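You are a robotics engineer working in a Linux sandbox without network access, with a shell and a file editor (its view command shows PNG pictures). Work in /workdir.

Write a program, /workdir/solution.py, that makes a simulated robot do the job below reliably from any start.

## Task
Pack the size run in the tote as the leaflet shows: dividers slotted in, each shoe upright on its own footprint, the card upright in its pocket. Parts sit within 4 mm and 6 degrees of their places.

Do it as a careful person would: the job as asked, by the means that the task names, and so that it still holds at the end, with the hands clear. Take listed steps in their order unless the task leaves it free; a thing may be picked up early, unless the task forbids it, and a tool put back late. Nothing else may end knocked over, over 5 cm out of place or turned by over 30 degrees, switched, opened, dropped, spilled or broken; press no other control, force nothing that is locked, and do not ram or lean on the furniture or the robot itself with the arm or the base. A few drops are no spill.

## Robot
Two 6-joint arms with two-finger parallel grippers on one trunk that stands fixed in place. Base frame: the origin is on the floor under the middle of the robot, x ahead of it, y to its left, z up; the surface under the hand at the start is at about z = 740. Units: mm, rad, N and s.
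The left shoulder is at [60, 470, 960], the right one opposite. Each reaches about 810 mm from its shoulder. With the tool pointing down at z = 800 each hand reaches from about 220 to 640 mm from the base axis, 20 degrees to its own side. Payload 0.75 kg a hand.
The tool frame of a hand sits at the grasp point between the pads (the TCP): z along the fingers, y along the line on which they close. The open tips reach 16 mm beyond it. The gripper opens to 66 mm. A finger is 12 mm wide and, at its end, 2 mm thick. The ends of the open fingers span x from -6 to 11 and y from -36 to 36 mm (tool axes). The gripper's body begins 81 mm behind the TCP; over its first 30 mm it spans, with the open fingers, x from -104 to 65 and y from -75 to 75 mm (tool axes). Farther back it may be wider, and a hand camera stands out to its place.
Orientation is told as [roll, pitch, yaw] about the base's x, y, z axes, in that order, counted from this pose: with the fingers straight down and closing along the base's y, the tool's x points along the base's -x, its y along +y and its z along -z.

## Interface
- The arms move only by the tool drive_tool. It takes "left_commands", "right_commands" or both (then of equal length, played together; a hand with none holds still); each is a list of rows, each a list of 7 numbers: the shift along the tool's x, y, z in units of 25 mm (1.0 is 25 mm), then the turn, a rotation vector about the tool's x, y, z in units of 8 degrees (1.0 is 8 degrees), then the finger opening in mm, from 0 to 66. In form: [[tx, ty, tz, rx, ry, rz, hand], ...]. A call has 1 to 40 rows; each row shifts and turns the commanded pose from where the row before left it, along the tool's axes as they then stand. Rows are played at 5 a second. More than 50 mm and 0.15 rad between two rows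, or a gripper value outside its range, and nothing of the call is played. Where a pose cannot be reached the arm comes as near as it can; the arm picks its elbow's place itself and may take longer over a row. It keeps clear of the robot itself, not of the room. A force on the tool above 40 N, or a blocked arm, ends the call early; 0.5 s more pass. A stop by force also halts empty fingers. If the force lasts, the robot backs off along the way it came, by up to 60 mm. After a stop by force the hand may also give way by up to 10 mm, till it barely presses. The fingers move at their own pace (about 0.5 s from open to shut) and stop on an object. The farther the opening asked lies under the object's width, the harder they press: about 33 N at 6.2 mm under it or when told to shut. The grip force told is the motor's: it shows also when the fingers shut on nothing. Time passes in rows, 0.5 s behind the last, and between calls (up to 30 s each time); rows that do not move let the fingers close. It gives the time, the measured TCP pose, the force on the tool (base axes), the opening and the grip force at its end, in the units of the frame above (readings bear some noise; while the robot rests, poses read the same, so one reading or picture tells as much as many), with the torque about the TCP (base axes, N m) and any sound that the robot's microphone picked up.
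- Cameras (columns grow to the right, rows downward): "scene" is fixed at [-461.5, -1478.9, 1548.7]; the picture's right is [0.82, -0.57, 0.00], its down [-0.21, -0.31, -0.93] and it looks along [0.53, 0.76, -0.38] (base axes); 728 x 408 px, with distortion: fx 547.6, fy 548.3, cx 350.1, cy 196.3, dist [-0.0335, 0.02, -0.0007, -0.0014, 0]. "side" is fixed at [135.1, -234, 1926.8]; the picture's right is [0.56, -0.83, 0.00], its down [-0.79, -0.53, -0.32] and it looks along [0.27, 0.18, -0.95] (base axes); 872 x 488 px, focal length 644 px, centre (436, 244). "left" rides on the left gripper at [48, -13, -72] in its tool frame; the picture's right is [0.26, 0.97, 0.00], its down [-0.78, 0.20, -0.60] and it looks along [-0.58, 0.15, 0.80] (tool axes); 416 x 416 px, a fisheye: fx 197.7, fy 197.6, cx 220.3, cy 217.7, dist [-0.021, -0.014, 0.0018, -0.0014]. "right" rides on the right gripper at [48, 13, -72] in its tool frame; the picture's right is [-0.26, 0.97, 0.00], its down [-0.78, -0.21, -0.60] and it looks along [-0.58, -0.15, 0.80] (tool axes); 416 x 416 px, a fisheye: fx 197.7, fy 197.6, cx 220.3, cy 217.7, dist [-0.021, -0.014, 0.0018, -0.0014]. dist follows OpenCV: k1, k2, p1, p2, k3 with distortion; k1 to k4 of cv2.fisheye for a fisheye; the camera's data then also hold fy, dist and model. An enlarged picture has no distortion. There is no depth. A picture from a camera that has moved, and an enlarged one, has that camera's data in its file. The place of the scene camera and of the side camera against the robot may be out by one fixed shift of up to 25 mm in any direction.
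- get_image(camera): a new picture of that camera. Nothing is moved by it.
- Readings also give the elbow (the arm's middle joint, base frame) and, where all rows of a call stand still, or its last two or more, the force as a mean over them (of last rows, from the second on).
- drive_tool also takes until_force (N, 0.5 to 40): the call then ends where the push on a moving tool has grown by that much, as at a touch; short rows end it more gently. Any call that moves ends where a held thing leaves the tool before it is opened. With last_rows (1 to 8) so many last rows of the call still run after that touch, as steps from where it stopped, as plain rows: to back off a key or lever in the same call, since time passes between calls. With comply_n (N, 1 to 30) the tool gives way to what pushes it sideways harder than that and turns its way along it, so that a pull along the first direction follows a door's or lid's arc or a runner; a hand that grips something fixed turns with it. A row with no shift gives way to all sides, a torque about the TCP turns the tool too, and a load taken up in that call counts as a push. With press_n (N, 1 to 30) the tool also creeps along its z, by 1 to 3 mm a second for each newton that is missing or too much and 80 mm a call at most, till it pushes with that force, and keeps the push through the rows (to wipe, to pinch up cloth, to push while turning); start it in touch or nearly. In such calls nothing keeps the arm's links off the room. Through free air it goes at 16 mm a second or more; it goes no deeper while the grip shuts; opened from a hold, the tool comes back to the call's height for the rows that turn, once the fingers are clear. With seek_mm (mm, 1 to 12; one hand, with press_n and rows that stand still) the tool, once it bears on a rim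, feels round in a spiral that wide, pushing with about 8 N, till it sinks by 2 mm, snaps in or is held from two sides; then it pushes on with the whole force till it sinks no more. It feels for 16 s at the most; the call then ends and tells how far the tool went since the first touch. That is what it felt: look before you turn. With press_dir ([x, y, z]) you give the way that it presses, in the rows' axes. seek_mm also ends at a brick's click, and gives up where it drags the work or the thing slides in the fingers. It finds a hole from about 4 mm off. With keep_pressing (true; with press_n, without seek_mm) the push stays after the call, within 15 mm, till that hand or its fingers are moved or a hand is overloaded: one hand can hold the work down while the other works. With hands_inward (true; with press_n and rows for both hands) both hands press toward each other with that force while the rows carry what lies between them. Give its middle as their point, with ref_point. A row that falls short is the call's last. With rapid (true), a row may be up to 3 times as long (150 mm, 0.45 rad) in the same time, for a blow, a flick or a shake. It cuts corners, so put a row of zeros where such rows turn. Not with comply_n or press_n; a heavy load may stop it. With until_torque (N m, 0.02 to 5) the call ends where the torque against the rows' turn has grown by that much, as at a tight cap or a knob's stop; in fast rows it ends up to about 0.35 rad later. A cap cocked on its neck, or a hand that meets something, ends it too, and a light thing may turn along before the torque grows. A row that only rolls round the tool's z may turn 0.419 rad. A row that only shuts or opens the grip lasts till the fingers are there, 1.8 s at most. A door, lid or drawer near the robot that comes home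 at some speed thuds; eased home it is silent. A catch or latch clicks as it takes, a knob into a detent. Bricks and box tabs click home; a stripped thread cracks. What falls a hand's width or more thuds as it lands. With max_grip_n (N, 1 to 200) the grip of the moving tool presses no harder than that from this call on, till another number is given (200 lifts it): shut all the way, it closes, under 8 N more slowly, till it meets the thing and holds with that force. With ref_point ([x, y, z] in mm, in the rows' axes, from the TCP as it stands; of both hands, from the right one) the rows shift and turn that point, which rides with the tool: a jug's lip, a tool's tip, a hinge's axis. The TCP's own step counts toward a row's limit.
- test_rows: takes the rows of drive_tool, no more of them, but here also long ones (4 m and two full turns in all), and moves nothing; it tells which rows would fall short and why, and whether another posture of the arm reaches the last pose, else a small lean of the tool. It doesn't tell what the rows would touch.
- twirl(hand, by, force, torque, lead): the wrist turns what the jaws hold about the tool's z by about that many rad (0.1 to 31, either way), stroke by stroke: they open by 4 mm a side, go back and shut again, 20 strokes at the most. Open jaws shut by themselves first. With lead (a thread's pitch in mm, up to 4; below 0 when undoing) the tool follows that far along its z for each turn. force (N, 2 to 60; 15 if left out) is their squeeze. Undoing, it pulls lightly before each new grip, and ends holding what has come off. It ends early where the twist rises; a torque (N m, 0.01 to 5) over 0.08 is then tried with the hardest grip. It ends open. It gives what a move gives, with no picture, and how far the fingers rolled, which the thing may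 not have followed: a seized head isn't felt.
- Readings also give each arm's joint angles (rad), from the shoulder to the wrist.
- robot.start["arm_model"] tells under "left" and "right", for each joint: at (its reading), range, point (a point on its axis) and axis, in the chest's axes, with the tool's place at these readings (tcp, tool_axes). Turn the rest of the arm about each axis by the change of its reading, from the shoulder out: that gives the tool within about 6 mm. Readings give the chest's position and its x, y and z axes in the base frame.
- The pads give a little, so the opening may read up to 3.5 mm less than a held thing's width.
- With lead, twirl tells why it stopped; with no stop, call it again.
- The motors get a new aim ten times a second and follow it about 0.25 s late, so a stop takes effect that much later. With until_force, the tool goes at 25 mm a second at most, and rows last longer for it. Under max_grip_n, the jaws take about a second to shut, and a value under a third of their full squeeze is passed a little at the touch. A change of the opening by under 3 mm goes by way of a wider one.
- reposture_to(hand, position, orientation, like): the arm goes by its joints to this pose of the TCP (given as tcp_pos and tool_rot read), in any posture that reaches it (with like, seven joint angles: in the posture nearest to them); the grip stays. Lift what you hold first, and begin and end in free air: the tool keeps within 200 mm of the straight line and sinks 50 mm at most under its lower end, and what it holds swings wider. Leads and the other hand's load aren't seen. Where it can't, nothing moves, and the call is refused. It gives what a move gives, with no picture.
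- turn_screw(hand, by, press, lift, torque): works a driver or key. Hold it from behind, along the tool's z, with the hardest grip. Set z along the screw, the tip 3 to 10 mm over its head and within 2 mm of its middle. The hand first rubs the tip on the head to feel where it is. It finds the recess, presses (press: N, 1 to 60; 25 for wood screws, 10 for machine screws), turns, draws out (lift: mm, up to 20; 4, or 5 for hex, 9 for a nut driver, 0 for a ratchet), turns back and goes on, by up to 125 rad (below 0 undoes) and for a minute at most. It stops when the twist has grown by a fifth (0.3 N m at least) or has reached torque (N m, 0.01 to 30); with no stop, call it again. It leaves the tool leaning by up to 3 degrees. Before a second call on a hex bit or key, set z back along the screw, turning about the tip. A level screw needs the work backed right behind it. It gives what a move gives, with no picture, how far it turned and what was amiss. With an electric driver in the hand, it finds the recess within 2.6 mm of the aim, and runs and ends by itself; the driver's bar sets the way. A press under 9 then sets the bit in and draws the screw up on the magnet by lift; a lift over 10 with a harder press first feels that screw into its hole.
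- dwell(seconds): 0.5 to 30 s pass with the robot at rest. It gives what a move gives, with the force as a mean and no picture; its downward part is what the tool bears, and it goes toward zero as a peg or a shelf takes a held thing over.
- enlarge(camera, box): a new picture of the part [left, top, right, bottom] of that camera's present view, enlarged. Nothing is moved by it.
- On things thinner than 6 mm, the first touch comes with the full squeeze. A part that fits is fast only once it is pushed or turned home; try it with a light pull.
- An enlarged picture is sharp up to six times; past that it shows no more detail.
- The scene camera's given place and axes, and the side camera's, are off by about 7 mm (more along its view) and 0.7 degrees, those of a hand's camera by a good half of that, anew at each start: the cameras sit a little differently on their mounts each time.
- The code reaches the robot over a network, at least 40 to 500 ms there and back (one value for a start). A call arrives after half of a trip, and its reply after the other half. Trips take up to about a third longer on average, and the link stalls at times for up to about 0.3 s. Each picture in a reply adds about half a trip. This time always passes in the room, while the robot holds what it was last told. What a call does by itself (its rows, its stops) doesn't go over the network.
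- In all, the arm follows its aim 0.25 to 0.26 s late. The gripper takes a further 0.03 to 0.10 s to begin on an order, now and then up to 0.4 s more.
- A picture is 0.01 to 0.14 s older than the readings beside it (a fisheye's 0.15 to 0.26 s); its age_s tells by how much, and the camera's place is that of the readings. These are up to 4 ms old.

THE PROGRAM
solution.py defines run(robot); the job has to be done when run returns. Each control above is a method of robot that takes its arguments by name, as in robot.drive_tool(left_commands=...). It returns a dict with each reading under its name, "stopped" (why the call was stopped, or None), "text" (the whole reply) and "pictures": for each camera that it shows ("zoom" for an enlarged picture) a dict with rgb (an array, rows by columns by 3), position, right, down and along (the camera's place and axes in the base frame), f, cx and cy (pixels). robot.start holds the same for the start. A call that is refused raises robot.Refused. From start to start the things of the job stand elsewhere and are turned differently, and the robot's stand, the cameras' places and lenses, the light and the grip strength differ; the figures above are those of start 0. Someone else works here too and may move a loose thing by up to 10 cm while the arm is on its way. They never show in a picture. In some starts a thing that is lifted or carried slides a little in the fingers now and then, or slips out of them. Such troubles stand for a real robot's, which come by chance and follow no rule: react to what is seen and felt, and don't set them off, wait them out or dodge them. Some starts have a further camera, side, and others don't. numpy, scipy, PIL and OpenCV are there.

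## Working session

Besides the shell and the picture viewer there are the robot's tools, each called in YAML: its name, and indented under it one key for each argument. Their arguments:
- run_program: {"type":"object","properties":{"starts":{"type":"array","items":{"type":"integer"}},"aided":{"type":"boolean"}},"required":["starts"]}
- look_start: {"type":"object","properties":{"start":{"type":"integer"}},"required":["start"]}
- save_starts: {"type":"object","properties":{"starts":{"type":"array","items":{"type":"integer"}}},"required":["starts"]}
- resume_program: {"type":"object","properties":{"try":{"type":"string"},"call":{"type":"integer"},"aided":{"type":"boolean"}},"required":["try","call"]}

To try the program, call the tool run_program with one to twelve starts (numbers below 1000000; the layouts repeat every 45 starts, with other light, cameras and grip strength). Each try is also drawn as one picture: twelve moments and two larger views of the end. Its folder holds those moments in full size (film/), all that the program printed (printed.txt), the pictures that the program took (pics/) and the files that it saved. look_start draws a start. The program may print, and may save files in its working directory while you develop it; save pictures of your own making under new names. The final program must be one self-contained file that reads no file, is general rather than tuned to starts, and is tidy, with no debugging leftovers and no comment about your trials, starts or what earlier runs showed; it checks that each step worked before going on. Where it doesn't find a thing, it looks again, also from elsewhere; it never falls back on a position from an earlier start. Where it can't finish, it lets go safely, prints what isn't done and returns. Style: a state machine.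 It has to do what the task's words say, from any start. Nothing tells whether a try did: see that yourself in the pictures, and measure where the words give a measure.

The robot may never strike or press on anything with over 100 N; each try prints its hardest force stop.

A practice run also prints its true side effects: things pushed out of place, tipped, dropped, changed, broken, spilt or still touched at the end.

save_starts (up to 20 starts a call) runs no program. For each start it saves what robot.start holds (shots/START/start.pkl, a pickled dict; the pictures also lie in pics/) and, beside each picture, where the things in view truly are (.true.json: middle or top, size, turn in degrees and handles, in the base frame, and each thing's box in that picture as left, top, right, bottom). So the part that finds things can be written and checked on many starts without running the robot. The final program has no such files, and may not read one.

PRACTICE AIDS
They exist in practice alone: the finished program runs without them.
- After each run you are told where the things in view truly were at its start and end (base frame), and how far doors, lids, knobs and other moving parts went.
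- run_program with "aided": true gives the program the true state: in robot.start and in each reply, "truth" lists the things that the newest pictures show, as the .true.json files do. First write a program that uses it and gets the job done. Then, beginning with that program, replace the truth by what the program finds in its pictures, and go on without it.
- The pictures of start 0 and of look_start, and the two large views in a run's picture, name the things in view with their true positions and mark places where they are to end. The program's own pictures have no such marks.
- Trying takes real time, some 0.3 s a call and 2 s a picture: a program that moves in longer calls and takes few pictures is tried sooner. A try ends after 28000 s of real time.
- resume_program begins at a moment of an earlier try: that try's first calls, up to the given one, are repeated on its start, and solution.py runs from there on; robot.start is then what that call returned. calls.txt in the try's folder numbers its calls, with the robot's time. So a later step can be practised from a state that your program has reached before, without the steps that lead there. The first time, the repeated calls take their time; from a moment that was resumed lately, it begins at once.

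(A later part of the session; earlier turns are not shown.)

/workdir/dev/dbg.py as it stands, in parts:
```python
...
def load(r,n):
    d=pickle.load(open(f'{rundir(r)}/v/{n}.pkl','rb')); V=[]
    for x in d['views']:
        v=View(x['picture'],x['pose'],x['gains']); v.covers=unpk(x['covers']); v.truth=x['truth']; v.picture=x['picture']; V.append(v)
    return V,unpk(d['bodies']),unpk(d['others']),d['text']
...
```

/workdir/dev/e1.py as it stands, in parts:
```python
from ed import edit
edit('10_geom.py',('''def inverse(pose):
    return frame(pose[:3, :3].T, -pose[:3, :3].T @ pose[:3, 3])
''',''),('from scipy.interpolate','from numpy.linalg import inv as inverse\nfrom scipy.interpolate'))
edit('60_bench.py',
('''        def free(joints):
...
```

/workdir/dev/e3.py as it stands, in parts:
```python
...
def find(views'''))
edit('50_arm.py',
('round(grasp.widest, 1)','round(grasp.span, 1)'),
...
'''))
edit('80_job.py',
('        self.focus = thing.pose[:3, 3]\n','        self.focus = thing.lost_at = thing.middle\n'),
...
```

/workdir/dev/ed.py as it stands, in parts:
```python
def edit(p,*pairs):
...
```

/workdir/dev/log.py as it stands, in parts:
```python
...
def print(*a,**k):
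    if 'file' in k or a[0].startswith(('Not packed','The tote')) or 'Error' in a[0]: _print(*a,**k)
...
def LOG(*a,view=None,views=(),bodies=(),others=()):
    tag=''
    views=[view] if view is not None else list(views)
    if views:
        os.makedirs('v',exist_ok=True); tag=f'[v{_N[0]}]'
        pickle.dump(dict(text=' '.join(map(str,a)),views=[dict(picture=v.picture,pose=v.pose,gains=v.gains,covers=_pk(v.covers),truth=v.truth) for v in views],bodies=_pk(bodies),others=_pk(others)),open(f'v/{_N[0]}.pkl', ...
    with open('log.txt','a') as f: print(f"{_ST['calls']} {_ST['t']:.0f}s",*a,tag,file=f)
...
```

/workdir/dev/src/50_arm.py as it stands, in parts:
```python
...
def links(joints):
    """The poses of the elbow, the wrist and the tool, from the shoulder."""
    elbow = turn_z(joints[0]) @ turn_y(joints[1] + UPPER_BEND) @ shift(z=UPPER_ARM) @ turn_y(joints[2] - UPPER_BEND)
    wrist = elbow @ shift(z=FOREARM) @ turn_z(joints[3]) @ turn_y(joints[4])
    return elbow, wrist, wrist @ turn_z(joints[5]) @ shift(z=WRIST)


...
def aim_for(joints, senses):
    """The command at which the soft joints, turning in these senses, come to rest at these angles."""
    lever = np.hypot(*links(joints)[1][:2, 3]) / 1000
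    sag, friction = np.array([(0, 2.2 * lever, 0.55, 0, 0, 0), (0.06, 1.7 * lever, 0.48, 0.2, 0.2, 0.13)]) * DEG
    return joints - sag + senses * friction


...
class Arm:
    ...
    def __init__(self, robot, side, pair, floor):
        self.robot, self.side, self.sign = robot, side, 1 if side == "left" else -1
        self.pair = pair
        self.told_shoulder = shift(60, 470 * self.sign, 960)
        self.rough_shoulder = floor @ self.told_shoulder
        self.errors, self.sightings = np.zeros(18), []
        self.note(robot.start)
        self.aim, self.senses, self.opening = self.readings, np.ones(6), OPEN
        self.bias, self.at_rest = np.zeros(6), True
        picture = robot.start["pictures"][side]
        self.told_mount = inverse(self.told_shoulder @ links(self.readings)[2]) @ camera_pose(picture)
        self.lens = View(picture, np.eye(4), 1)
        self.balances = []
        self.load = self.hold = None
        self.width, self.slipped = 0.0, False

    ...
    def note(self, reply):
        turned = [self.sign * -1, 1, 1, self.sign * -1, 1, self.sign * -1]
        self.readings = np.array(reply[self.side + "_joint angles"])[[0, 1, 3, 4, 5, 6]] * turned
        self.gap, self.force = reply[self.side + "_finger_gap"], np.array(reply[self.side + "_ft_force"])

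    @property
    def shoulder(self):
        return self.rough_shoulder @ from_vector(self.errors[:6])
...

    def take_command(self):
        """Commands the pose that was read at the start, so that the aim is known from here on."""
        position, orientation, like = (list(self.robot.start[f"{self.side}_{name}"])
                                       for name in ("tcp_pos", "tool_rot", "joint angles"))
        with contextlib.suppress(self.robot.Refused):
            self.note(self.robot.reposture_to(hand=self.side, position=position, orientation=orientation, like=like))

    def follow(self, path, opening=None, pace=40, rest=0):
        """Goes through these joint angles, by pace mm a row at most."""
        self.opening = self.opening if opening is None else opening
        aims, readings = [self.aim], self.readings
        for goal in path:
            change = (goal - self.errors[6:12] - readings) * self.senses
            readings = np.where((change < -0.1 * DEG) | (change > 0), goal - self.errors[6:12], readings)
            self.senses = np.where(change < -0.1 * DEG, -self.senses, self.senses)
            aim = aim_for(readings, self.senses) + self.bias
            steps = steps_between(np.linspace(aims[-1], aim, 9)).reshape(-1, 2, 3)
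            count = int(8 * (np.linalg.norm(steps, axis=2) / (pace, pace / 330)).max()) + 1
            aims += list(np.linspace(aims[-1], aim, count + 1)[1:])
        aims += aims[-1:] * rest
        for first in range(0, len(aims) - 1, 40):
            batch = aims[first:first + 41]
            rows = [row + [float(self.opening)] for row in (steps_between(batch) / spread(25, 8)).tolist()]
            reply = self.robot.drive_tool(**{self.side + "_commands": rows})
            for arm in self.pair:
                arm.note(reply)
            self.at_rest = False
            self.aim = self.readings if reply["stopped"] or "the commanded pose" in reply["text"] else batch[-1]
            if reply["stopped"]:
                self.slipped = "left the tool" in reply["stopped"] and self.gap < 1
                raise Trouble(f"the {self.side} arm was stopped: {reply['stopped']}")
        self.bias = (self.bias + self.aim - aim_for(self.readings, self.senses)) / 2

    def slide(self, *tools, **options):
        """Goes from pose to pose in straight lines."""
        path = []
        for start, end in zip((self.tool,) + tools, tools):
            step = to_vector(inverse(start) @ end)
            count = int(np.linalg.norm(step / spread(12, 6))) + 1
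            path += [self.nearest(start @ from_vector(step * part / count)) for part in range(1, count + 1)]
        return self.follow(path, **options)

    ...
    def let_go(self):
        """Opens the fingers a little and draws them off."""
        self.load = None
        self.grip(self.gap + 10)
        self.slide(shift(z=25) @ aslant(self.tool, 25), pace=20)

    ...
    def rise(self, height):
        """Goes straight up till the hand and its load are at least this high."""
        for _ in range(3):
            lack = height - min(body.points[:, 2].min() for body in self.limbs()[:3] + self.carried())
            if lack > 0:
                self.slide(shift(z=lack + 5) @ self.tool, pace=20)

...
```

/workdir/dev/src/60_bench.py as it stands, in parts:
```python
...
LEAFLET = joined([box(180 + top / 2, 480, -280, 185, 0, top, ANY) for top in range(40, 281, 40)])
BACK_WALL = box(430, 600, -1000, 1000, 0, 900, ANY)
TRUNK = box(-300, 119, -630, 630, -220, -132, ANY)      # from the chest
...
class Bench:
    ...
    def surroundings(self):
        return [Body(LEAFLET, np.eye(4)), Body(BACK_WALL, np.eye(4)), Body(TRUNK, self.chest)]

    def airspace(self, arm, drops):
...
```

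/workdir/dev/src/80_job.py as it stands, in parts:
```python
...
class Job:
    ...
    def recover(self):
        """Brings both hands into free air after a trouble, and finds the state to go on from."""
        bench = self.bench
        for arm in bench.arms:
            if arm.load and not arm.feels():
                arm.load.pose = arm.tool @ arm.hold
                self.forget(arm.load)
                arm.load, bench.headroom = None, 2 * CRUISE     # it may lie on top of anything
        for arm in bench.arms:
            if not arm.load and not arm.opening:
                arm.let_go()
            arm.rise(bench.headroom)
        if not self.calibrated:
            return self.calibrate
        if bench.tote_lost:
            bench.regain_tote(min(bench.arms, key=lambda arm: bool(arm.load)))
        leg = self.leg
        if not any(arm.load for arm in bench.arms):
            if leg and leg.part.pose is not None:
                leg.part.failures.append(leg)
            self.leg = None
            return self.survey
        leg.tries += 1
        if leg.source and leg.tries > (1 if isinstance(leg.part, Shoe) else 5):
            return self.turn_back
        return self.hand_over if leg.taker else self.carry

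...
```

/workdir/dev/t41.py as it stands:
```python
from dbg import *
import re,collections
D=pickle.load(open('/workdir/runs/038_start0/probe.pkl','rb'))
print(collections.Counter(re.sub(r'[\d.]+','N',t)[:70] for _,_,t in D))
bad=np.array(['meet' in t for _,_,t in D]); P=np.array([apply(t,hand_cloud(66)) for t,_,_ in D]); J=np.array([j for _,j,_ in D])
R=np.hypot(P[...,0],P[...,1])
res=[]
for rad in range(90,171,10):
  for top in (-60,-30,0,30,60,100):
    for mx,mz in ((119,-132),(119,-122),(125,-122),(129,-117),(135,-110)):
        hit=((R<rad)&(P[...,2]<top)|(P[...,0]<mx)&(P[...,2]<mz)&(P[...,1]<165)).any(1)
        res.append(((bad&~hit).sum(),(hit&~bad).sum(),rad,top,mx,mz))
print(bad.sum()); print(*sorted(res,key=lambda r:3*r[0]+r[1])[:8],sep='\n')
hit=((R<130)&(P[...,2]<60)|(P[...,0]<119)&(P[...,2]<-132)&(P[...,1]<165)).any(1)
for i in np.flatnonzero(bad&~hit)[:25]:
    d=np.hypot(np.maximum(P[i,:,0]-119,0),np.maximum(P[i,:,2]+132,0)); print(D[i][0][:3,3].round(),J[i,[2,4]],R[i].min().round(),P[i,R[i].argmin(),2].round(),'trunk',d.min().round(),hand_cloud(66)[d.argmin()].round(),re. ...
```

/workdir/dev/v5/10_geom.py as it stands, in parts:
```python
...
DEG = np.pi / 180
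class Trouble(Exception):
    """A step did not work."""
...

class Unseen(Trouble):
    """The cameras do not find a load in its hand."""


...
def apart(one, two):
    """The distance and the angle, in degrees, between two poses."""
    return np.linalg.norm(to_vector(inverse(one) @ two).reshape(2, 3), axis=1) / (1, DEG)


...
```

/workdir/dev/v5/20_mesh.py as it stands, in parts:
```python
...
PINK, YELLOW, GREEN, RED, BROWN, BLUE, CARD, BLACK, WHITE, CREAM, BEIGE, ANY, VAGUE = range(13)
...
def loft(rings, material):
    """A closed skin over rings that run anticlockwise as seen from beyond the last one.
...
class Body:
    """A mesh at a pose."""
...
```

```bash
cd /workdir; awk '$1>=790 && $1<=835' runs/037_start41/log.txt | cut -c1-330 | head -80; grep -h "out of reach" runs/0*_start*/log.txt | sed 's/^[0-9]* [0-9]*s//; s/[0-9.]\+/N/g' | cut -c1-200 | sort | uniq -c | sort -rn | head -20; grep -c "out of reach" runs/0*_start*/log.txt | grep -v ':0'
```

```text
790 1444s     lower 8 stray 1.8 lag -1.1 [ 0.5 -0.3  1. ] 45.7 
791 1445s     lower 0 stray 0.5 lag -0.2 [-0.6  1.2  2.3] 45.7 
794 1446s     tote 0.89 938 [ 0.44 -0.54  0.    0.   -0.    0.2 ] 
794 1446s     anchor 0.89 355 [-0.65  0.36 -0.61 -0.06  0.17  0.31] 
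794 1446s     anchor 0.96 624 [ 0.46 -0.28 -0.44 -0.1  -0.08 -0.02] 
794 1446s   load right green shoe 0.82 218 [-0.61 -0.27 -2.36 -0.14  0.13  1.02] est [84.7 42.2 50.8] 1.4 1.3 true [84.5 41.  51. ] 1.0 1 [v120]
795 1452s     lower 0 stray 0.4 lag -0.3 [-1.   1.2  2. ] 45.7 
796 1453s     lower 0 stray 0.8 lag 0.9 [-0.2  0.6  1.9] 45.7 
796 1453s == release right green shoe 
800 1460s == check right green shoe 
803 1462s     tote 0.87 1073 [-0.26  0.73  0.   -0.   -0.    0.02] 
803 1462s     anchor 0.86 444 [-0.12 -0.32 -0.08  0.04 -0.1   0.14] 
803 1462s     anchor 0.96 688 [ 0.3  -0.14 -0.84 -0.12 -0.05 -0.01] 
803 1462s   check right green shoe 0.95 248 [ 0.46  0.22  0.39 -0.02 -0.01 -0.39] est [85.5 42.5 39.8] 0.0 0.0 true [85.5 41.  39. ] 0.0 0 [v121]
803 1462s   miss 0.13 True 
803 1462s == plan right green shoe 
803 1462s plan 0 left red shoe [right at [-20.   0.  49.] pitch 25 roll 0 flip 1 w 48/48/66 -> [ 86. -40.   4.] [0. 0. 0.] ] 
803 1462s == pick left red shoe 
807 1479s   refit left red shoe 0.93 151 [-1.57 -0.65 -0.43  0.41  0.83 -0.59] est [ -71.4 -481.4   37.1] 29.9 0.9 true [ -70.5 -482.    38. ] 30.0 0 [v122]
810 1483s   refit left red shoe 0.9 177 [ 0.08 -0.03  0.23  0.44  0.04  0.13] est [ -71.3 -481.7   37.3] 30.0 1.2 true [ -70.5 -482.    38. ] 30.0 0 [v123]
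812 1486s     lower 35 stray 1.1 lag 0.0 [ 0.2 -0.5  1.7] 65.8 
813 1487s     lower 27 stray 2.0 lag 2.7 [ 2.  -1.4  2.9] 65.8 
814 1488s    ! right hand out of reach, approached as far as the arm can: row 1 (row 1: the arm would meet the robot's body; short by 8.0 mm and 0.0 rad) 
814 1488s     lower 19 stray 1.3 lag 8.7 [3.2 0.3 0. ] 65.8 
815 1490s    ! right hand out of reach, approached as far as the arm can: row 1 (row 1: the arm would meet the robot's body; short by 5.0 mm and 0.0 rad) 
815 1490s     lower 19 stray 1.3 lag 9.4 [ 2.2 -0.2  0.1] 65.8 
816 1491s    ! right hand out of reach, approached as far as the arm can: row 1 (row 1: the arm would meet the robot's body; short by 5.0 mm and 0.017 rad) 
816 1491s     lower 19 stray 1.2 lag 9.4 [2.3 0.4 0.6] 65.8 
817 1492s    ! right hand out of reach, approached as far as the arm can: row 1 (row 1: the arm would meet the robot's body; short by 6.0 mm and 0.017 rad) 
817 1492s     lower 19 stray 1.2 lag 9.4 [ 2.1 -1.   0.7] 65.8 
818 1493s    ! right hand out of reach, approached as far as the arm can: row 1 (row 1: the arm would meet the robot's body; short by 6.0 mm and 0.017 rad) 
818 1493s     lower 19 stray 1.2 lag 9.4 [2.2 0.3 1.3] 65.8 
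819 1494s    ! right hand out of reach, approached as far as the arm can: row 1 (row 1: the arm would meet the robot's body; short by 6.0 mm and 0.017 rad) 
819 1494s     lower 19 stray 1.3 lag 9.4 [ 2.1 -0.8  0.8] 65.8 
820 1496s    ! right hand out of reach, approached as far as the arm can: row 1 (row 1: the arm would meet the robot's body; short by 7.0 mm and 0.017 rad) 
820 1496s     lower 19 stray 1.3 lag 9.4 [ 2.2 -0.6  1.3] 65.8 
821 1497s    ! right hand out of reach, approached as far as the arm can: row 1 (row 1: the arm would meet the robot's body; short by 7.0 mm and 0.017 rad) 
821 1497s     lower 19 stray 1.3 lag 9.4 [ 2.2 -0.3  1.9] 65.8 
822 1498s    ! right hand out of reach, approached as far as the arm can: row 1 (row 1: the arm would meet the robot's body; short by 7.0 mm and 0.017 rad) 
822 1498s     lower 19 stray 1.3 lag 9.4 [3.4 0.9 0.5] 65.8 
823 1499s    ! right hand out of reach, approached as far as the arm can: row 1 (row 1: the arm would meet the robot's body; short by 9.0 mm and 0.017 rad) 
823 1499s     lower 19 stray 1.3 lag 9.4 [1.8 0.2 0.2] 65.8 
824 1501s    ! right hand out of reach, approached as far as the arm can: row 1 (row 1: the arm would meet the robot's body; short by 9.0 mm and 0.035 rad) 
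824 1501s     lower 19 stray 1.3 lag 9.4 [ 2.5 -0.7  1.7] 65.8 
825 1502s    ! right hand out of reach, approached as far as the arm can: row 1 (row 1: the arm would meet the robot's body; short by 8.0 mm and 0.035 rad) 
825 1502s     lower 19 stray 1.3 lag 9.4 [ 2.3 -0.7  1.6] 65.8 
826 1503s    ! right hand out of reach, approached as far as the arm can: row 1 (row 1: the arm would meet the robot's body; short by 9.0 mm and 0.035 rad) 
826 1503s     lower 19 stray 1.3 lag 9.4 [ 2.4 -0.8  0.4] 65.8 
827 1504s    ! right hand out of reach, approached as far as the arm can: row 1 (row 1: the arm would meet the robot's body; short by 9.0 mm and 0.035 rad) 
827 1504s     lower 19 stray 1.3 lag 9.4 [ 1.8 -0.8  0.4] 65.8 
828 1506s    ! right hand out of reach, approached as far as the arm can: row 1 (row 1: the arm would meet the robot's body; short by 10.0 mm and 0.035 rad) 
828 1506s     lower 19 stray 1.3 lag 9.4 [ 2.1 -1.3  0.5] 65.8 
829 1507s    ! right hand out of reach, approached as far as the arm can: row 1 (row 1: the arm would meet the robot's body; short by 10.0 mm and 0.035 rad) 
829 1507s     lower 19 stray 1.3 lag 9.4 [ 2.5 -0.3  0.7] 65.8 
830 1508s    ! right hand out of reach, approached as far as the arm can: row 1 (row 1: the arm would meet the robot's body; short by 11.0 mm and 0.035 rad) 
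830 1508s     lower 19 stray 1.3 lag 9.4 [3.7 0.2 0.9] 65.8 
831 1509s    ! right hand out of reach, approached as far as the arm can: row 1 (row 1: the arm would meet the robot's body; short by 11.0 mm and 0.035 rad) 
831 1509s     lower 19 stray 1.3 lag 9.4 [2.8 0.  1.6] 65.8 
832 1510s    ! right hand out of reach, approached as far as the arm can: row 1 (row 1: the arm would meet the robot's body; short by 11.0 mm and 0.035 rad) 
832 1510s     lower 19 stray 1.3 lag 9.4 [ 3.1 -0.9  0.8] 65.8 
833 1512s    ! right hand out of reach, approached as far as the arm can: row 1 (row 1: the arm would meet the robot's body; short by 10.0 mm and 0.035 rad) 
833 1512s     lower 19 stray 1.3 lag 9.4 [ 1.6 -0.9  1.1] 65.8 
834 1513s    ! right hand out of reach, approached as far as the arm can: row 1 (row 1: the arm would meet the robot's body; short by 11.0 mm and 0.035 rad) 
834 1513s     lower 19 stray 1.3 lag 9.4 [ 2.7 -0.2  1.6] 65.8 
835 1514s    ! right hand out of reach, approached as far as the arm can: row 1 (row 1: the arm would meet the robot's body; short by 11.0 mm and 0.035 rad) 
835 1514s     lower 19 stray 1.3 lag 9.4 [2.9 0.1 1.7] 65.8 
    363     ! right hand out of reach, approached as far as the arm can: row N (row N: joint N at its end (N is at the shoulder); short by N mm and N rad) 
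     49     ! right hand out of reach, approached as far as the arm can: row N (row N: the arm would meet the robot's body; short by N mm and N rad) 
     31     ! right hand out of reach, approached as far as the arm can: row N (row N: joint N, N at its end (N is at the shoulder); short by N mm and N rad) 
     17     ! right hand out of reach, approached as far as the arm can: row N (row N: the arm is stretched; short by N mm and N rad) 
      6     ! right hand out of reach, approached as far as the arm can: row N (row N: the arm can't take that pose from this posture; short by N mm and N rad) 
      1     ! right hand out of reach, approached as far as the arm can: row N (row N: the arm would meet the robot's body; short by N mm and N rad) | stopped in row N (right hand): the force on the tool pass
      1     ! left hand out of reach, approached as far as the arm can: row N (row N: joint N at its end (N is at the shoulder); short by N mm and N rad) 
runs/019_start2/log.txt:1
runs/024_start53/log.txt:1
runs/024_start59/log.txt:1
runs/037_start41/log.txt:465
```

```bash
cd /workdir; for r in 019_start2 024_start53 024_start59; do grep -B2 -A3 "out of reach" runs/$r/log.txt | cut -c1-260; echo; done; grep -h "commanded pose" runs/0*_start*/log.txt | sed 's/^[0-9]* [0-9]*s//; s/[0-9.]\+/N/g' | cut -c1-300 | sort | uniq -c | sort -rn | head; grep -h "   !" runs/0*_start*/log.txt | grep -v "out of reach" | sed 's/^[0-9]* [0-9]*s//; s/[0-9.]\+/N/g' | cut -c1-260 | sort | uniq -c | sort -rn | head -20
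```

```text
183 352s     lower 55 stray 6.4 lag 8.4 [-3.5  0.2 22.1] 1.7 
183 352s == release middle long divider 
184 354s    ! right hand out of reach, approached as far as the arm can: row 1 (row 1: the arm can't take that pose from this posture; short by 0.0 mm and 0.07 rad) 
187 358s == check middle long divider 
189 358s     anchor 0.98 410 [ 0.47  0.54 -0.29 -0.   -0.06  0.07] 
189 358s     anchor 0.95 562 [-0.45  0.07 -0.74 -0.06  0.05 -0.02] 

2091 2861s     anchor 0.95 290 [-1.68  4.88 -2.47  0.17  0.16  0.01] 
2091 2861s   load card 0.5 28 [ 2.94  5.78  5.49 -4.73  5.26 11.93] [0.96 2.25 1.69 2.39 0.39 0.55] est [-121.9  -87.4  123.9] -68.5 67.0 true [-173.5  -10.   115. ] -86.0 1 [v264]
2093 2868s    ! right hand out of reach, approached as far as the arm can: row 2 (row 2: joint 6 at its end (1 is at the shoulder); short by 8.0 mm and 0.017 rad) 
2093 2868s     lower 16 stray 20.4 lag 8.2 [6.4 8.1 3.4] 0.8 
2094 2868s     lower 16 stray 20.3 lag 7.9 [ 3.3  4.4 13.5] 0.8 
2096 2870s     settle 16.5 44.5 [ 1.1  1.1 -3.7] 

1178 2114s TROUBLE the right red shoe is not to be found 
1178 2114s == finish None 
1180 2121s    ! left hand out of reach, approached as far as the arm can: row 1 (row 1: joint 5 at its end (1 is at the shoulder); short by 7.0 mm and 0.0 rad) 
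1182 2123s END real 1512 sim 1019 cpu 286 

     25     ! stopped in row N (right hand): the held thing left the tool; the commanded pose is now the measured one 
     16  TROUBLE the right arm was stopped: stopped in row N (right hand): the held thing left the tool; the commanded pose is now the measured one 
     12     ! stopped in row N (left hand): the held thing left the tool; the commanded pose is now the measured one 
      9  TROUBLE the right arm was stopped: stopped in row N (right hand): the held thing left the tool; the commanded pose is now the measured one  
      8  TROUBLE the left arm was stopped: stopped in row N (left hand): the held thing left the tool; the commanded pose is now the measured one  
      5     ! stopped in row N (left hand): the force on the tool changed by as much as was asked; the commanded pose now lies on the row's line, as far along as the tool got 
      4  TROUBLE the right arm was stopped: stopped in row N (right hand): the force on the tool passed its limit at N N (the readings are from after the stop); the commanded pose is now the measured one 
      4  TROUBLE the left arm was stopped: stopped in row N (left hand): the held thing left the tool; the commanded pose is now the measured one 
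      4     ! stopped in row N (right hand): the force on the tool passed its limit at N N (the readings are from after the stop); the commanded pose is now the measured one 
      1  TROUBLE the right arm was stopped: stopped in row N (right hand): the force on the tool passed its limit at N N (the readings are from after the stop); the commanded pose is now the measured one  
     25     ! stopped in row N (right hand): the held thing left the tool; the commanded pose is now the measured one 
     19     ! heard: thud 
     12     ! stopped in row N (left hand): the held thing left the tool; the commanded pose is now the measured one 
      5     ! stopped in row N (left hand): the force on the tool changed by as much as was asked; the commanded pose now lies on the row's line, as far along as the tool got 
      4     ! stopped in row N (right hand): the force on the tool passed its limit at N N (the readings are from after the stop); the commanded pose is now the measured one 
      1     ! stopped in row N (right hand): the arm was blocked; the commanded pose is now the measured one 
```

```bash
cd /workdir/dev; export OMP_NUM_THREADS=1; python3 t41.py | cut -c1-220; python3 - <<'E'
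import pickle,numpy as np
np.set_printoptions(precision=3,suppress=True)
S=pickle.load(open('/workdir/shots/0/start.pkl','rb'))
m=S['arm_model']['right']
print(m.keys() if isinstance(m,dict) else type(m))
for j in (m['joints'] if 'joints' in m else m): print(j)
E
```

```text
Counter({'every row is in reach': 825, 'left hand would fall short: row N (row N: the arm would meet the robot': 73, 'left hand would fall short: row N, N (row N: the arm would meet the ot': 1, 'left hand would fall shor
75
(np.int64(4), np.int64(17), 90, -30, 119, -132)
(np.int64(4), np.int64(17), 100, -60, 119, -132)
(np.int64(3), np.int64(22), 100, -30, 119, -132)
(np.int64(6), np.int64(16), 90, -60, 119, -132)
(np.int64(4), np.int64(23), 90, 0, 119, -132)
(np.int64(4), np.int64(26), 90, 30, 119, -132)
(np.int64(3), np.int64(29), 100, 0, 119, -132)
(np.int64(4), np.int64(28), 110, -60, 119, -132)
[ 221. -453. -120.] [0.69 1.86] 465.0 -29.0 trunk 44.0 [-26. -60. -46.] ['24.0']
[ 184. -520.   80.] [0.86 1.49] 453.0 185.0 trunk 196.0 [  8. -34.  16.] ['113.0']
[ 167. -493. -150.] [1.56 0.75] 418.0 -78.0 trunk 2.0 [ 28.  60. -46.] ['9.0']
dict_keys(['at', 'range', 'point', 'axis', 'slides', 'tcp', 'tool_axes'])
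at
range
point
axis
slides
tcp
tool_axes
```

```bash
cd /workdir/dev; cp -r src v6; python3 - <<'E'
from ed import edit
edit('10_geom.py',('class Unseen(Trouble):','class FellShort(Trouble):\n    """An arm has not got to where it was sent."""\n\n\nclass Unseen(Trouble):'))
edit('50_arm.py',
('''        self.bias, self.at_rest = np.zeros(6), True
''','''        self.bias, self.at_rest, self.adrift = np.zeros(6), True, True
'''),
('''        self.gap, self.force = reply[self.side + "_finger_gap"], np.array(reply[self.side + "_ft_force"])
''','''        self.gap, self.force = reply[self.side + "_finger_gap"], np.array(reply[self.side + "_ft_force"])
        self.posture = {key: list(reply[f"{self.side}_{name}"]) for key, name in
                        (("position", "tcp_pos"), ("orientation", "tool_rot"), ("like", "joint angles"))}
'''),
('    def take_command(self):','    def follow(self','''    def take_command(self):
        """Commands the posture that was read last, so that the aim is known from here on."""
        self.aim, self.bias = self.readings, np.zeros(6)
        with contextlib.suppress(self.robot.Refused):
            self.note(self.robot.reposture_to(hand=self.side, **self.posture))
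            self.adrift = False

'''),
('''            self.at_rest = False
''','    def slide(self','''            self.aim, self.at_rest = batch[-1], False
            self.heed(reply)
        self.bias = (self.bias + self.aim - aim_for(self.readings, self.senses)) / 2

    def heed(self, reply):
        """Makes sure that a move has run to its end. If it has not, the aim is known only roughly."""
        if reply["stopped"]:
            self.aim, self.bias, self.adrift = self.readings, np.zeros(6), True
            self.slipped = "left the tool" in reply["stopped"] and self.gap < 1
            raise Trouble(f"the {self.side} arm was stopped: {reply['stopped']}")
        attained = aim_for(self.readings, self.senses)
        LOG('   ! behind', apart(links(attained)[2], links(self.aim)[2])) if apart(links(attained)[2], links(self.aim)[2])[0] > 22 else None
        if "out of reach" in reply["text"] or apart(links(attained)[2], links(self.aim)[2])[0] > 60:
            self.aim, self.bias, self.adrift = attained, np.zeros(6), True
            raise FellShort(f"the {self.side} arm has not got to where it was sent")

'''))
edit('60_bench.py',
('''SIGHT =''','''PEDESTAL = loft([[(128 * np.cos(angle), 128 * np.sin(angle), z) for angle in np.arange(0, 360, 15) * DEG]
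                 for z in (-220, 40)], ANY)             # from a shoulder
SIGHT ='''),
('''        return [Body(LEAFLET, np.eye(4)), Body(BACK_WALL, np.eye(4)), Body(TRUNK, self.chest)]
''','''        return ([Body(LEAFLET, np.eye(4)), Body(BACK_WALL, np.eye(4)), Body(TRUNK, self.chest)]
                + [Body(PEDESTAL, arm.shoulder) for arm in self.arms])
'''))
edit('80_job.py',
('''            if not arm.load and not arm.opening:
                arm.let_go()
            arm.rise(bench.headroom)
''','''            with contextlib.suppress(FellShort):
                if not arm.load and not arm.opening:
                    arm.let_go()
                arm.rise(bench.headroom + 25 * arm.adrift)
            if arm.adrift:
                arm.take_command()
'''))
E
cat /tmp/v42.txt | grep -v ^ahead | cut -c1-200; python3 - <<'E'
import pickle,numpy as np
np.set_printoptions(precision=3,suppress=True)
S=pickle.load(open('/workdir/shots/0/start.pkl','rb'))
for s in ('left','right'): print(np.array(S['arm_model'][s]['range']).T)
E
```

```text
[[-3.054 -1.815  0.     0.035 -3.054 -1.833 -3.054]
 [ 3.054  1.222  0.     3.107  3.054  2.199  3.054]]
[[-3.054 -1.815  0.     0.035 -3.054 -1.833 -3.054]
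 [ 3.054  1.222  0.     3.107  3.054  2.199  3.054]]
```

```bash
cd /workdir; for f in runs/0[23]*_start*/log.txt; do awk -v f=$f '/== /{s=$0} /   ! stopped.*held thing/{print f, s}' $f; done | cut -c1-120; for f in runs/034_start*/printed.txt; do echo $f; cat $f | cut -c1-150; done; cat /tmp/v42.txt | grep -v ^ahead | cut -c1-200
```

```text
runs/022_start0/log.txt 563 811s == pick left green shoe 
runs/022_start2/log.txt 649 949s == pick right green shoe 
runs/022_start3/log.txt 664 1011s == pick left yellow shoe 
runs/022_start3/log.txt 978 1544s == carry left red shoe 
runs/022_start7/log.txt 454 648s == pick left yellow shoe 
runs/022_start7/log.txt 594 852s == carry left yellow shoe 
runs/024_start11/log.txt 646 1016s == carry right red shoe 
runs/024_start11/log.txt 968 1534s == pick left yellow shoe 
runs/024_start13/log.txt 565 826s == pick left yellow shoe 
runs/024_start49/log.txt 995 1525s == pick right yellow shoe 
runs/024_start49/log.txt 1178 1796s == set_down right green shoe 
runs/027_start18/log.txt 449 712s == pick right pink shoe 
runs/027_start54/log.txt 1084 1664s == pick left yellow shoe 
runs/027_start54/log.txt 1122 1726s == pick left yellow shoe 
runs/027_start54/log.txt 1366 2083s == pick left green shoe 
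runs/027_start54/log.txt 1438 2186s == carry left green shoe 
runs/027_start55/log.txt 850 1256s == pick right yellow shoe 
runs/027_start57/log.txt 1419 2000s == pick left red shoe 
runs/027_start57/log.txt 1756 2454s == pick left red shoe 
runs/027_start60/log.txt 571 1003s == pick left pink shoe 
runs/031_start12/log.txt 789 1399s == pick left yellow shoe 
runs/031_start54/log.txt 403 561s == pick right red shoe 
runs/031_start54/log.txt 427 599s == pick right red shoe 
runs/031_start54/log.txt 955 1344s == pick left yellow shoe 
runs/031_start54/log.txt 1056 1487s == pick right yellow shoe 
runs/031_start902/log.txt 689 924s == carry right green shoe 
runs/032_start20/log.txt 513 725s == carry left yellow shoe 
runs/032_start22/log.txt 540 805s == pick left green shoe 
runs/032_start25/log.txt 568 805s == pick left pink shoe 
runs/032_start27/log.txt 742 1035s == pick right yellow shoe 
runs/033_start27/log.txt 525 750s == pick left yellow shoe 
runs/033_start48/log.txt 746 1072s == pick right yellow shoe 
runs/033_start48/log.txt 817 1180s == pick left green shoe 
runs/033_start50/log.txt 513 739s == carry right red shoe 
runs/033_start58/log.txt 446 672s == pick left yellow shoe 
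runs/037_start40/log.txt 1073 1795s == pick right green shoe 
runs/037_start82/log.txt 1147 1705s == pick left red shoe 
runs/034_start32/printed.txt
The tote is packed.
runs/034_start33/printed.txt
The tote is packed.
runs/034_start34/printed.txt
pick: the right red shoe is not where it was
The tote is packed.
runs/034_start35/printed.txt
The tote is packed.
runs/034_start36/printed.txt
pick: the left pink shoe is not where it was
The tote is packed.
runs/034_start37/printed.txt
calibrate: the sightings of the tote do not agree
pick: the right arm was stopped: stopped in row 9 (right hand): the held thing left the tool; the commanded pose is now the measured one
pick: the right arm was stopped: stopped in row 9 (right hand): the held thing left the tool; the commanded pose is now the measured one
The tote is packed.
runs/034_start38/printed.txt
pick: the left red shoe is not where it was
insert: the card has not gone into its slots
The tote is packed.
runs/034_start39/printed.txt
pick: the left arm was stopped: stopped in row 9 (left hand): the held thing left the tool; the commanded pose is now the measured one
pick: the right arm was stopped: stopped in row 9 (right hand): the held thing left the tool; the commanded pose is now the measured one
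The tote is packed.
runs/034_start40/printed.txt
pick: the left pink shoe is not where it was
plan: there is no way to move the right pink shoe
plan: there is no way to move the right pink shoe
plan: there is no way to move the right pink shoe
plan: there is no way to move the right pink shoe
plan: there is no way to move the right pink shoe
plan: there is no way to move the right pink shoe
plan: there is no way to move the right pink shoe
plan: there is no way to move the right pink shoe
plan: there is no way to move the right pink shoe
plan: there is no way to move the right pink shoe
plan: there is no way to move the right pink shoe
plan: there is no way to move the right pink shoe
Not packed: right pink shoe, left yellow shoe, right yellow shoe, left green shoe, right green shoe, left red shoe, right red shoe, card
runs/034_start41/printed.txt
pick: the left arm was stopped: stopped in row 8 (left hand): the held thing left the tool; the commanded pose is now the measured one
pick: the left arm was stopped: stopped in row 9 (left hand): the held thing left the tool; the commanded pose is now the measured one
plan: there is no way to move the card
plan: there is no way to move the card
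plan: there is no way to move the card
plan: there is no way to move the card
plan: there is no way to move the card
plan: there is no way to move the card
plan: there is no way to move the card
plan: there is no way to move the card
plan: there is no way to move the card
plan: there is no way to move the card
plan: there is no way to move the card
plan: there is no way to move the card
Not packed: card
runs/034_start42/printed.txt
insert: the card has not gone into its slots
insert: the card has not gone into its slots
insert: the card has not gone into its slots
carry: the left arm finds no free way
carry: the left arm finds no free way
carry: the left arm finds no free way
The tote is packed.
runs/034_start43/printed.txt
The tote is packed.
```

```bash
sleep 120; ps aux | grep dry.py | head -3; cat /tmp/v42.txt | cut -c1-170 | head -90
```

```text
agent    15180  0.0  0.0   4320  2676 ?        S    04:50   0:00 grep dry.py
```

```bash
cd /workdir/dev; export OMP_NUM_THREADS=1; timeout 200 python3 dry.py b 0 3 41 34; cat /tmp/v42.txt | cut -c1-170 | head -90
```

```text
41 0 legs 5 2s  
41 1 legs 5 1s  
41 2 legs 5 1s  
34 0 legs 5 1s  
34 1 legs 5 1s  
34 2 legs 5 1s  
```

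```bash
cd /workdir/dev; export OMP_NUM_THREADS=1; timeout 400 python3 dry.py bcr 0 3 $(seq 0 44) | grep -v 's  $' ; cat /tmp/v42.txt | cut -c1-170 | head -120
```

```text
24 1 legs 6 5s  {'TROUBLE the left arm finds no free way': 1}
ahead right yellow shoe 13.6 9.3
plan 0 right yellow shoe [left at [-18.   0.  42.] pitch 5 roll 0 flip 0 w 43/43/64 -> [-86.  40.   4.] [0. 0. 0.] ]
ahead right pink shoe inf inf
ahead right yellow shoe inf 6.8
plan 0 right yellow shoe [right at [-18.   0.  42.] pitch 15 roll 0 flip 0 w 43/43/51 -> [  60. -395.    0.] [-30.   0.   0.] ]
ahead left green shoe inf 10.5
plan 0 left green shoe [right at [-19.   0.  46.] pitch 20 roll 0 flip 0 w 45/45/66 -> [-86.  40.   4.] [0. 0. 0.] ]
ahead right pink shoe inf inf
ahead left green shoe inf 6.8
plan 0 left green shoe [left at [-19.   0.  46.] pitch 5 roll 0 flip 0 w 45/45/53 -> [ 90. 575.   0.] [30.  0.  0.] ]
ahead right green shoe 18.6 16.4
plan 0 right green shoe [right at [-19.   0.  46.] pitch -20 roll 0 flip 0 w 45/45/66 -> [-150. -235.    0.] [30.  0.  0.] ]
ahead right green shoe 16.8 12.0
plan 0 right green shoe [right at [-19.   0.  46.] pitch 5 roll 0 flip 0 w 45/45/66 -> [-86. -40.   4.] [0. 0. 0.] ]
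ahead left yellow shoe inf inf
ahead right green shoe inf 9.5
plan 0 right green shoe [left at [-19.   0.  46.] pitch 20 roll 0 flip 0 w 45/45/53 -> [ 90. 435.   0.] [60.  0.  0.] ]
ahead right red shoe inf inf
plan 0 left pink shoe [right at [-17.   0.  39.] pitch 15 roll 0 flip 0 w 40/40/61 -> [-86.  40.   4.] [0. 0. 0.] ]
ahead right red shoe inf inf
plan 0 left pink shoe [left at [-17.   0.  43.] pitch 5 roll 4 flip 0 w 40/40/48 -> [-87. 122.   4.] [0. 0. 0.] ]
ahead right red shoe inf inf
plan 0 right pink shoe [right at [-17.   0.  39.] pitch 15 roll 0 flip 0 w 40/40/61 -> [-87.  40.   4.] [0. 0. 0.] ]
ahead right red shoe inf inf
plan 0 left yellow shoe [right at [-18.   0.  42.] pitch 0 roll 0 flip 0 w 43/43/64 -> [-87. -40.   4.] [0. 0. 0.] ]
ahead right red shoe inf inf
plan 0 right yellow shoe [right at [-18.   0.  42.] pitch 0 roll -4 flip 0 w 43/43/64 -> [ -87. -122.    4.] [0. 0. 0.] ]
ahead right red shoe inf inf
plan 0 left green shoe [left at [-19.   0.  50.] pitch 20 roll 4 flip 0 w 45/45/66 -> [ 86. 122.   4.] [0. 0. 0.] ]
ahead right red shoe inf inf
plan 0 right green shoe [left at [-19.   0.  46.] pitch 30 roll 0 flip 0 w 45/45/66 -> [86. 40.  4.] [0. 0. 0.] ]
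ahead right red shoe inf inf
plan 0 left red shoe [right at [-20.   0.  53.] pitch 35 roll 0 flip 0 w 48/48/66 -> [ 86. -40.   4.] [0. 0. 0.] ]
righting right red shoe 8.2 373
plan 0 right red shoe [left at [-20.   0.  46.] pitch 15 roll -26 flip 0 w 48/55/66 -> [-90. 415.  -0.] [30.  0.  0.] ]
righting right red shoe 4.1 372
plan 0 right red shoe [left at [-20.  -0.  46.] pitch 30 roll 0 flip 0 w 48/49/66 -> [-90. 415.  -0.] [60.  0.  0.] ]
righting right red shoe 4.1 371
plan 0 right red shoe [left at [-20.  -0.  46.] pitch 30 roll 0 flip 0 w 48/49/66 -> [-90. 415.  -0.] [90.  0.  0.] ]
righting right red shoe 4.1 370
plan 0 right red shoe [left at [-20.  -0.  46.] pitch 30 roll 0 flip 0 w 48/49/66 -> [-90. 415.  -0.] [-150.    0.    0.] ]
righting right red shoe 4.1 369
plan 0 right red shoe [left at [-20.  -0.  46.] pitch 30 roll 0 flip 0 w 48/49/66 -> [-90. 415.  -0.] [-120.    0.    0.] ]
righting right red shoe 4.1 368
plan 0 right red shoe [left at [-20.  -0.  46.] pitch 30 roll 0 flip 0 w 48/49/66 -> [-90. 415.  -0.] [-90.   0.   0.] ]
righting right red shoe 4.1 367
plan 0 right red shoe [left at [-20.  -0.  46.] pitch 30 roll 0 flip 0 w 48/49/66 -> [-120.  415.   -0.] [30.  0.  0.] ]
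righting right red shoe 4.1 366
plan 0 right red shoe [left at [-20.  -0.  46.] pitch 30 roll 0 flip 0 w 48/49/66 -> [-150.  415.   -0.] [60.  0.  0.] ]
righting right red shoe 4.1 365
plan 0 right red shoe [left at [-20.  -0.  46.] pitch 30 roll 0 flip 0 w 48/49/66 -> [-180.  415.   -0.] [90.  0.  0.] ]
righting right red shoe 4.1 364
plan 0 right red shoe [left at [-20.  -0.  46.] pitch 30 roll 0 flip 0 w 48/49/66 -> [-150.  415.   -0.] [120.   0.   0.] ]
righting right red shoe 4.1 363
plan 0 right red shoe [left at [-20.  -0.  46.] pitch 30 roll 0 flip 0 w 48/49/66 -> [-120.  415.   -0.] [150.   0.   0.] ]
righting right red shoe 4.1 362
plan 0 right red shoe [left at [-20.  -0.  46.] pitch 30 roll 0 flip 0 w 48/49/66 -> [-120.  415.   -0.] [-150.    0.    0.] ]
righting right red shoe 4.1 361
plan 0 right red shoe [left at [-20.  -0.  46.] pitch 30 roll 0 flip 0 w 48/49/66 -> [-150.  415.   -0.] [-120.    0.    0.] ]
righting right red shoe 4.1 360
plan 0 right red shoe [left at [-20.  -0.  46.] pitch 30 roll 0 flip 0 w 48/49/66 -> [-180.  415.   -0.] [-90.   0.   0.] ]
righting right red shoe 4.1 359
plan 0 right red shoe [left at [-20.  -0.  46.] pitch 30 roll 0 flip 0 w 48/49/66 -> [-150.  415.   -0.] [-60.   0.   0.] ]
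righting right red shoe 4.1 358
plan 0 right red shoe [left at [-20.  -0.  46.] pitch 30 roll 0 flip 1 w 48/49/66 -> [-90. 415.  -0.] [180.   0.   0.] ]
righting right red shoe 4.1 357
plan 0 right red shoe [left at [-20.  -0.  46.] pitch 30 roll 0 flip 1 w 48/49/66 -> [-120.  415.   -0.] [180.   0.   0.] ]
righting right red shoe 4.2 356
plan 0 right red shoe [left at [-20.  -0.  46.] pitch 15 roll 0 flip 1 w 48/49/66 -> [-120.  415.   -0.] [0. 0. 0.] ]
righting right red shoe 4.4 355
plan 0 right red shoe [left at [-20.  -0.  46.] pitch 15 roll 0 flip 0 w 48/49/66 -> [ 90. 495.  -0.] [90.  0.  0.] ]
righting right red shoe 4.4 354
plan 0 right red shoe [left at [-20.  -0.  46.] pitch 30 roll 0 flip 0 w 48/49/66 -> [ 90. 495.  -0.] [30.  0.  0.] ]
righting right red shoe 4.4 353
plan 0 right red shoe [left at [-20.  -0.  46.] pitch 30 roll 0 flip 0 w 48/49/66 -> [ 90. 495.  -0.] [-60.   0.   0.] ]
righting right red shoe 4.4 352
plan 0 right red shoe [left at [-20.  -0.  46.] pitch 30 roll 0 flip 0 w 48/49/66 -> [ 90. 495.  -0.] [60.  0.  0.] ]
righting right red shoe 4.4 351
plan 0 right red shoe [left at [-20.  -0.  46.] pitch 30 roll 0 flip 0 w 48/49/66 -> [ 90. 495.  -0.] [-30.   0.   0.] ]
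righting right red shoe 4.4 350
plan 0 right red shoe [left at [-20.  -0.  46.] pitch 30 roll 0 flip 0 w 48/49/66 -> [  0. 495.  -0.] [30.  0.  0.] ]
42 0 legs 39 234s FAIL 
```

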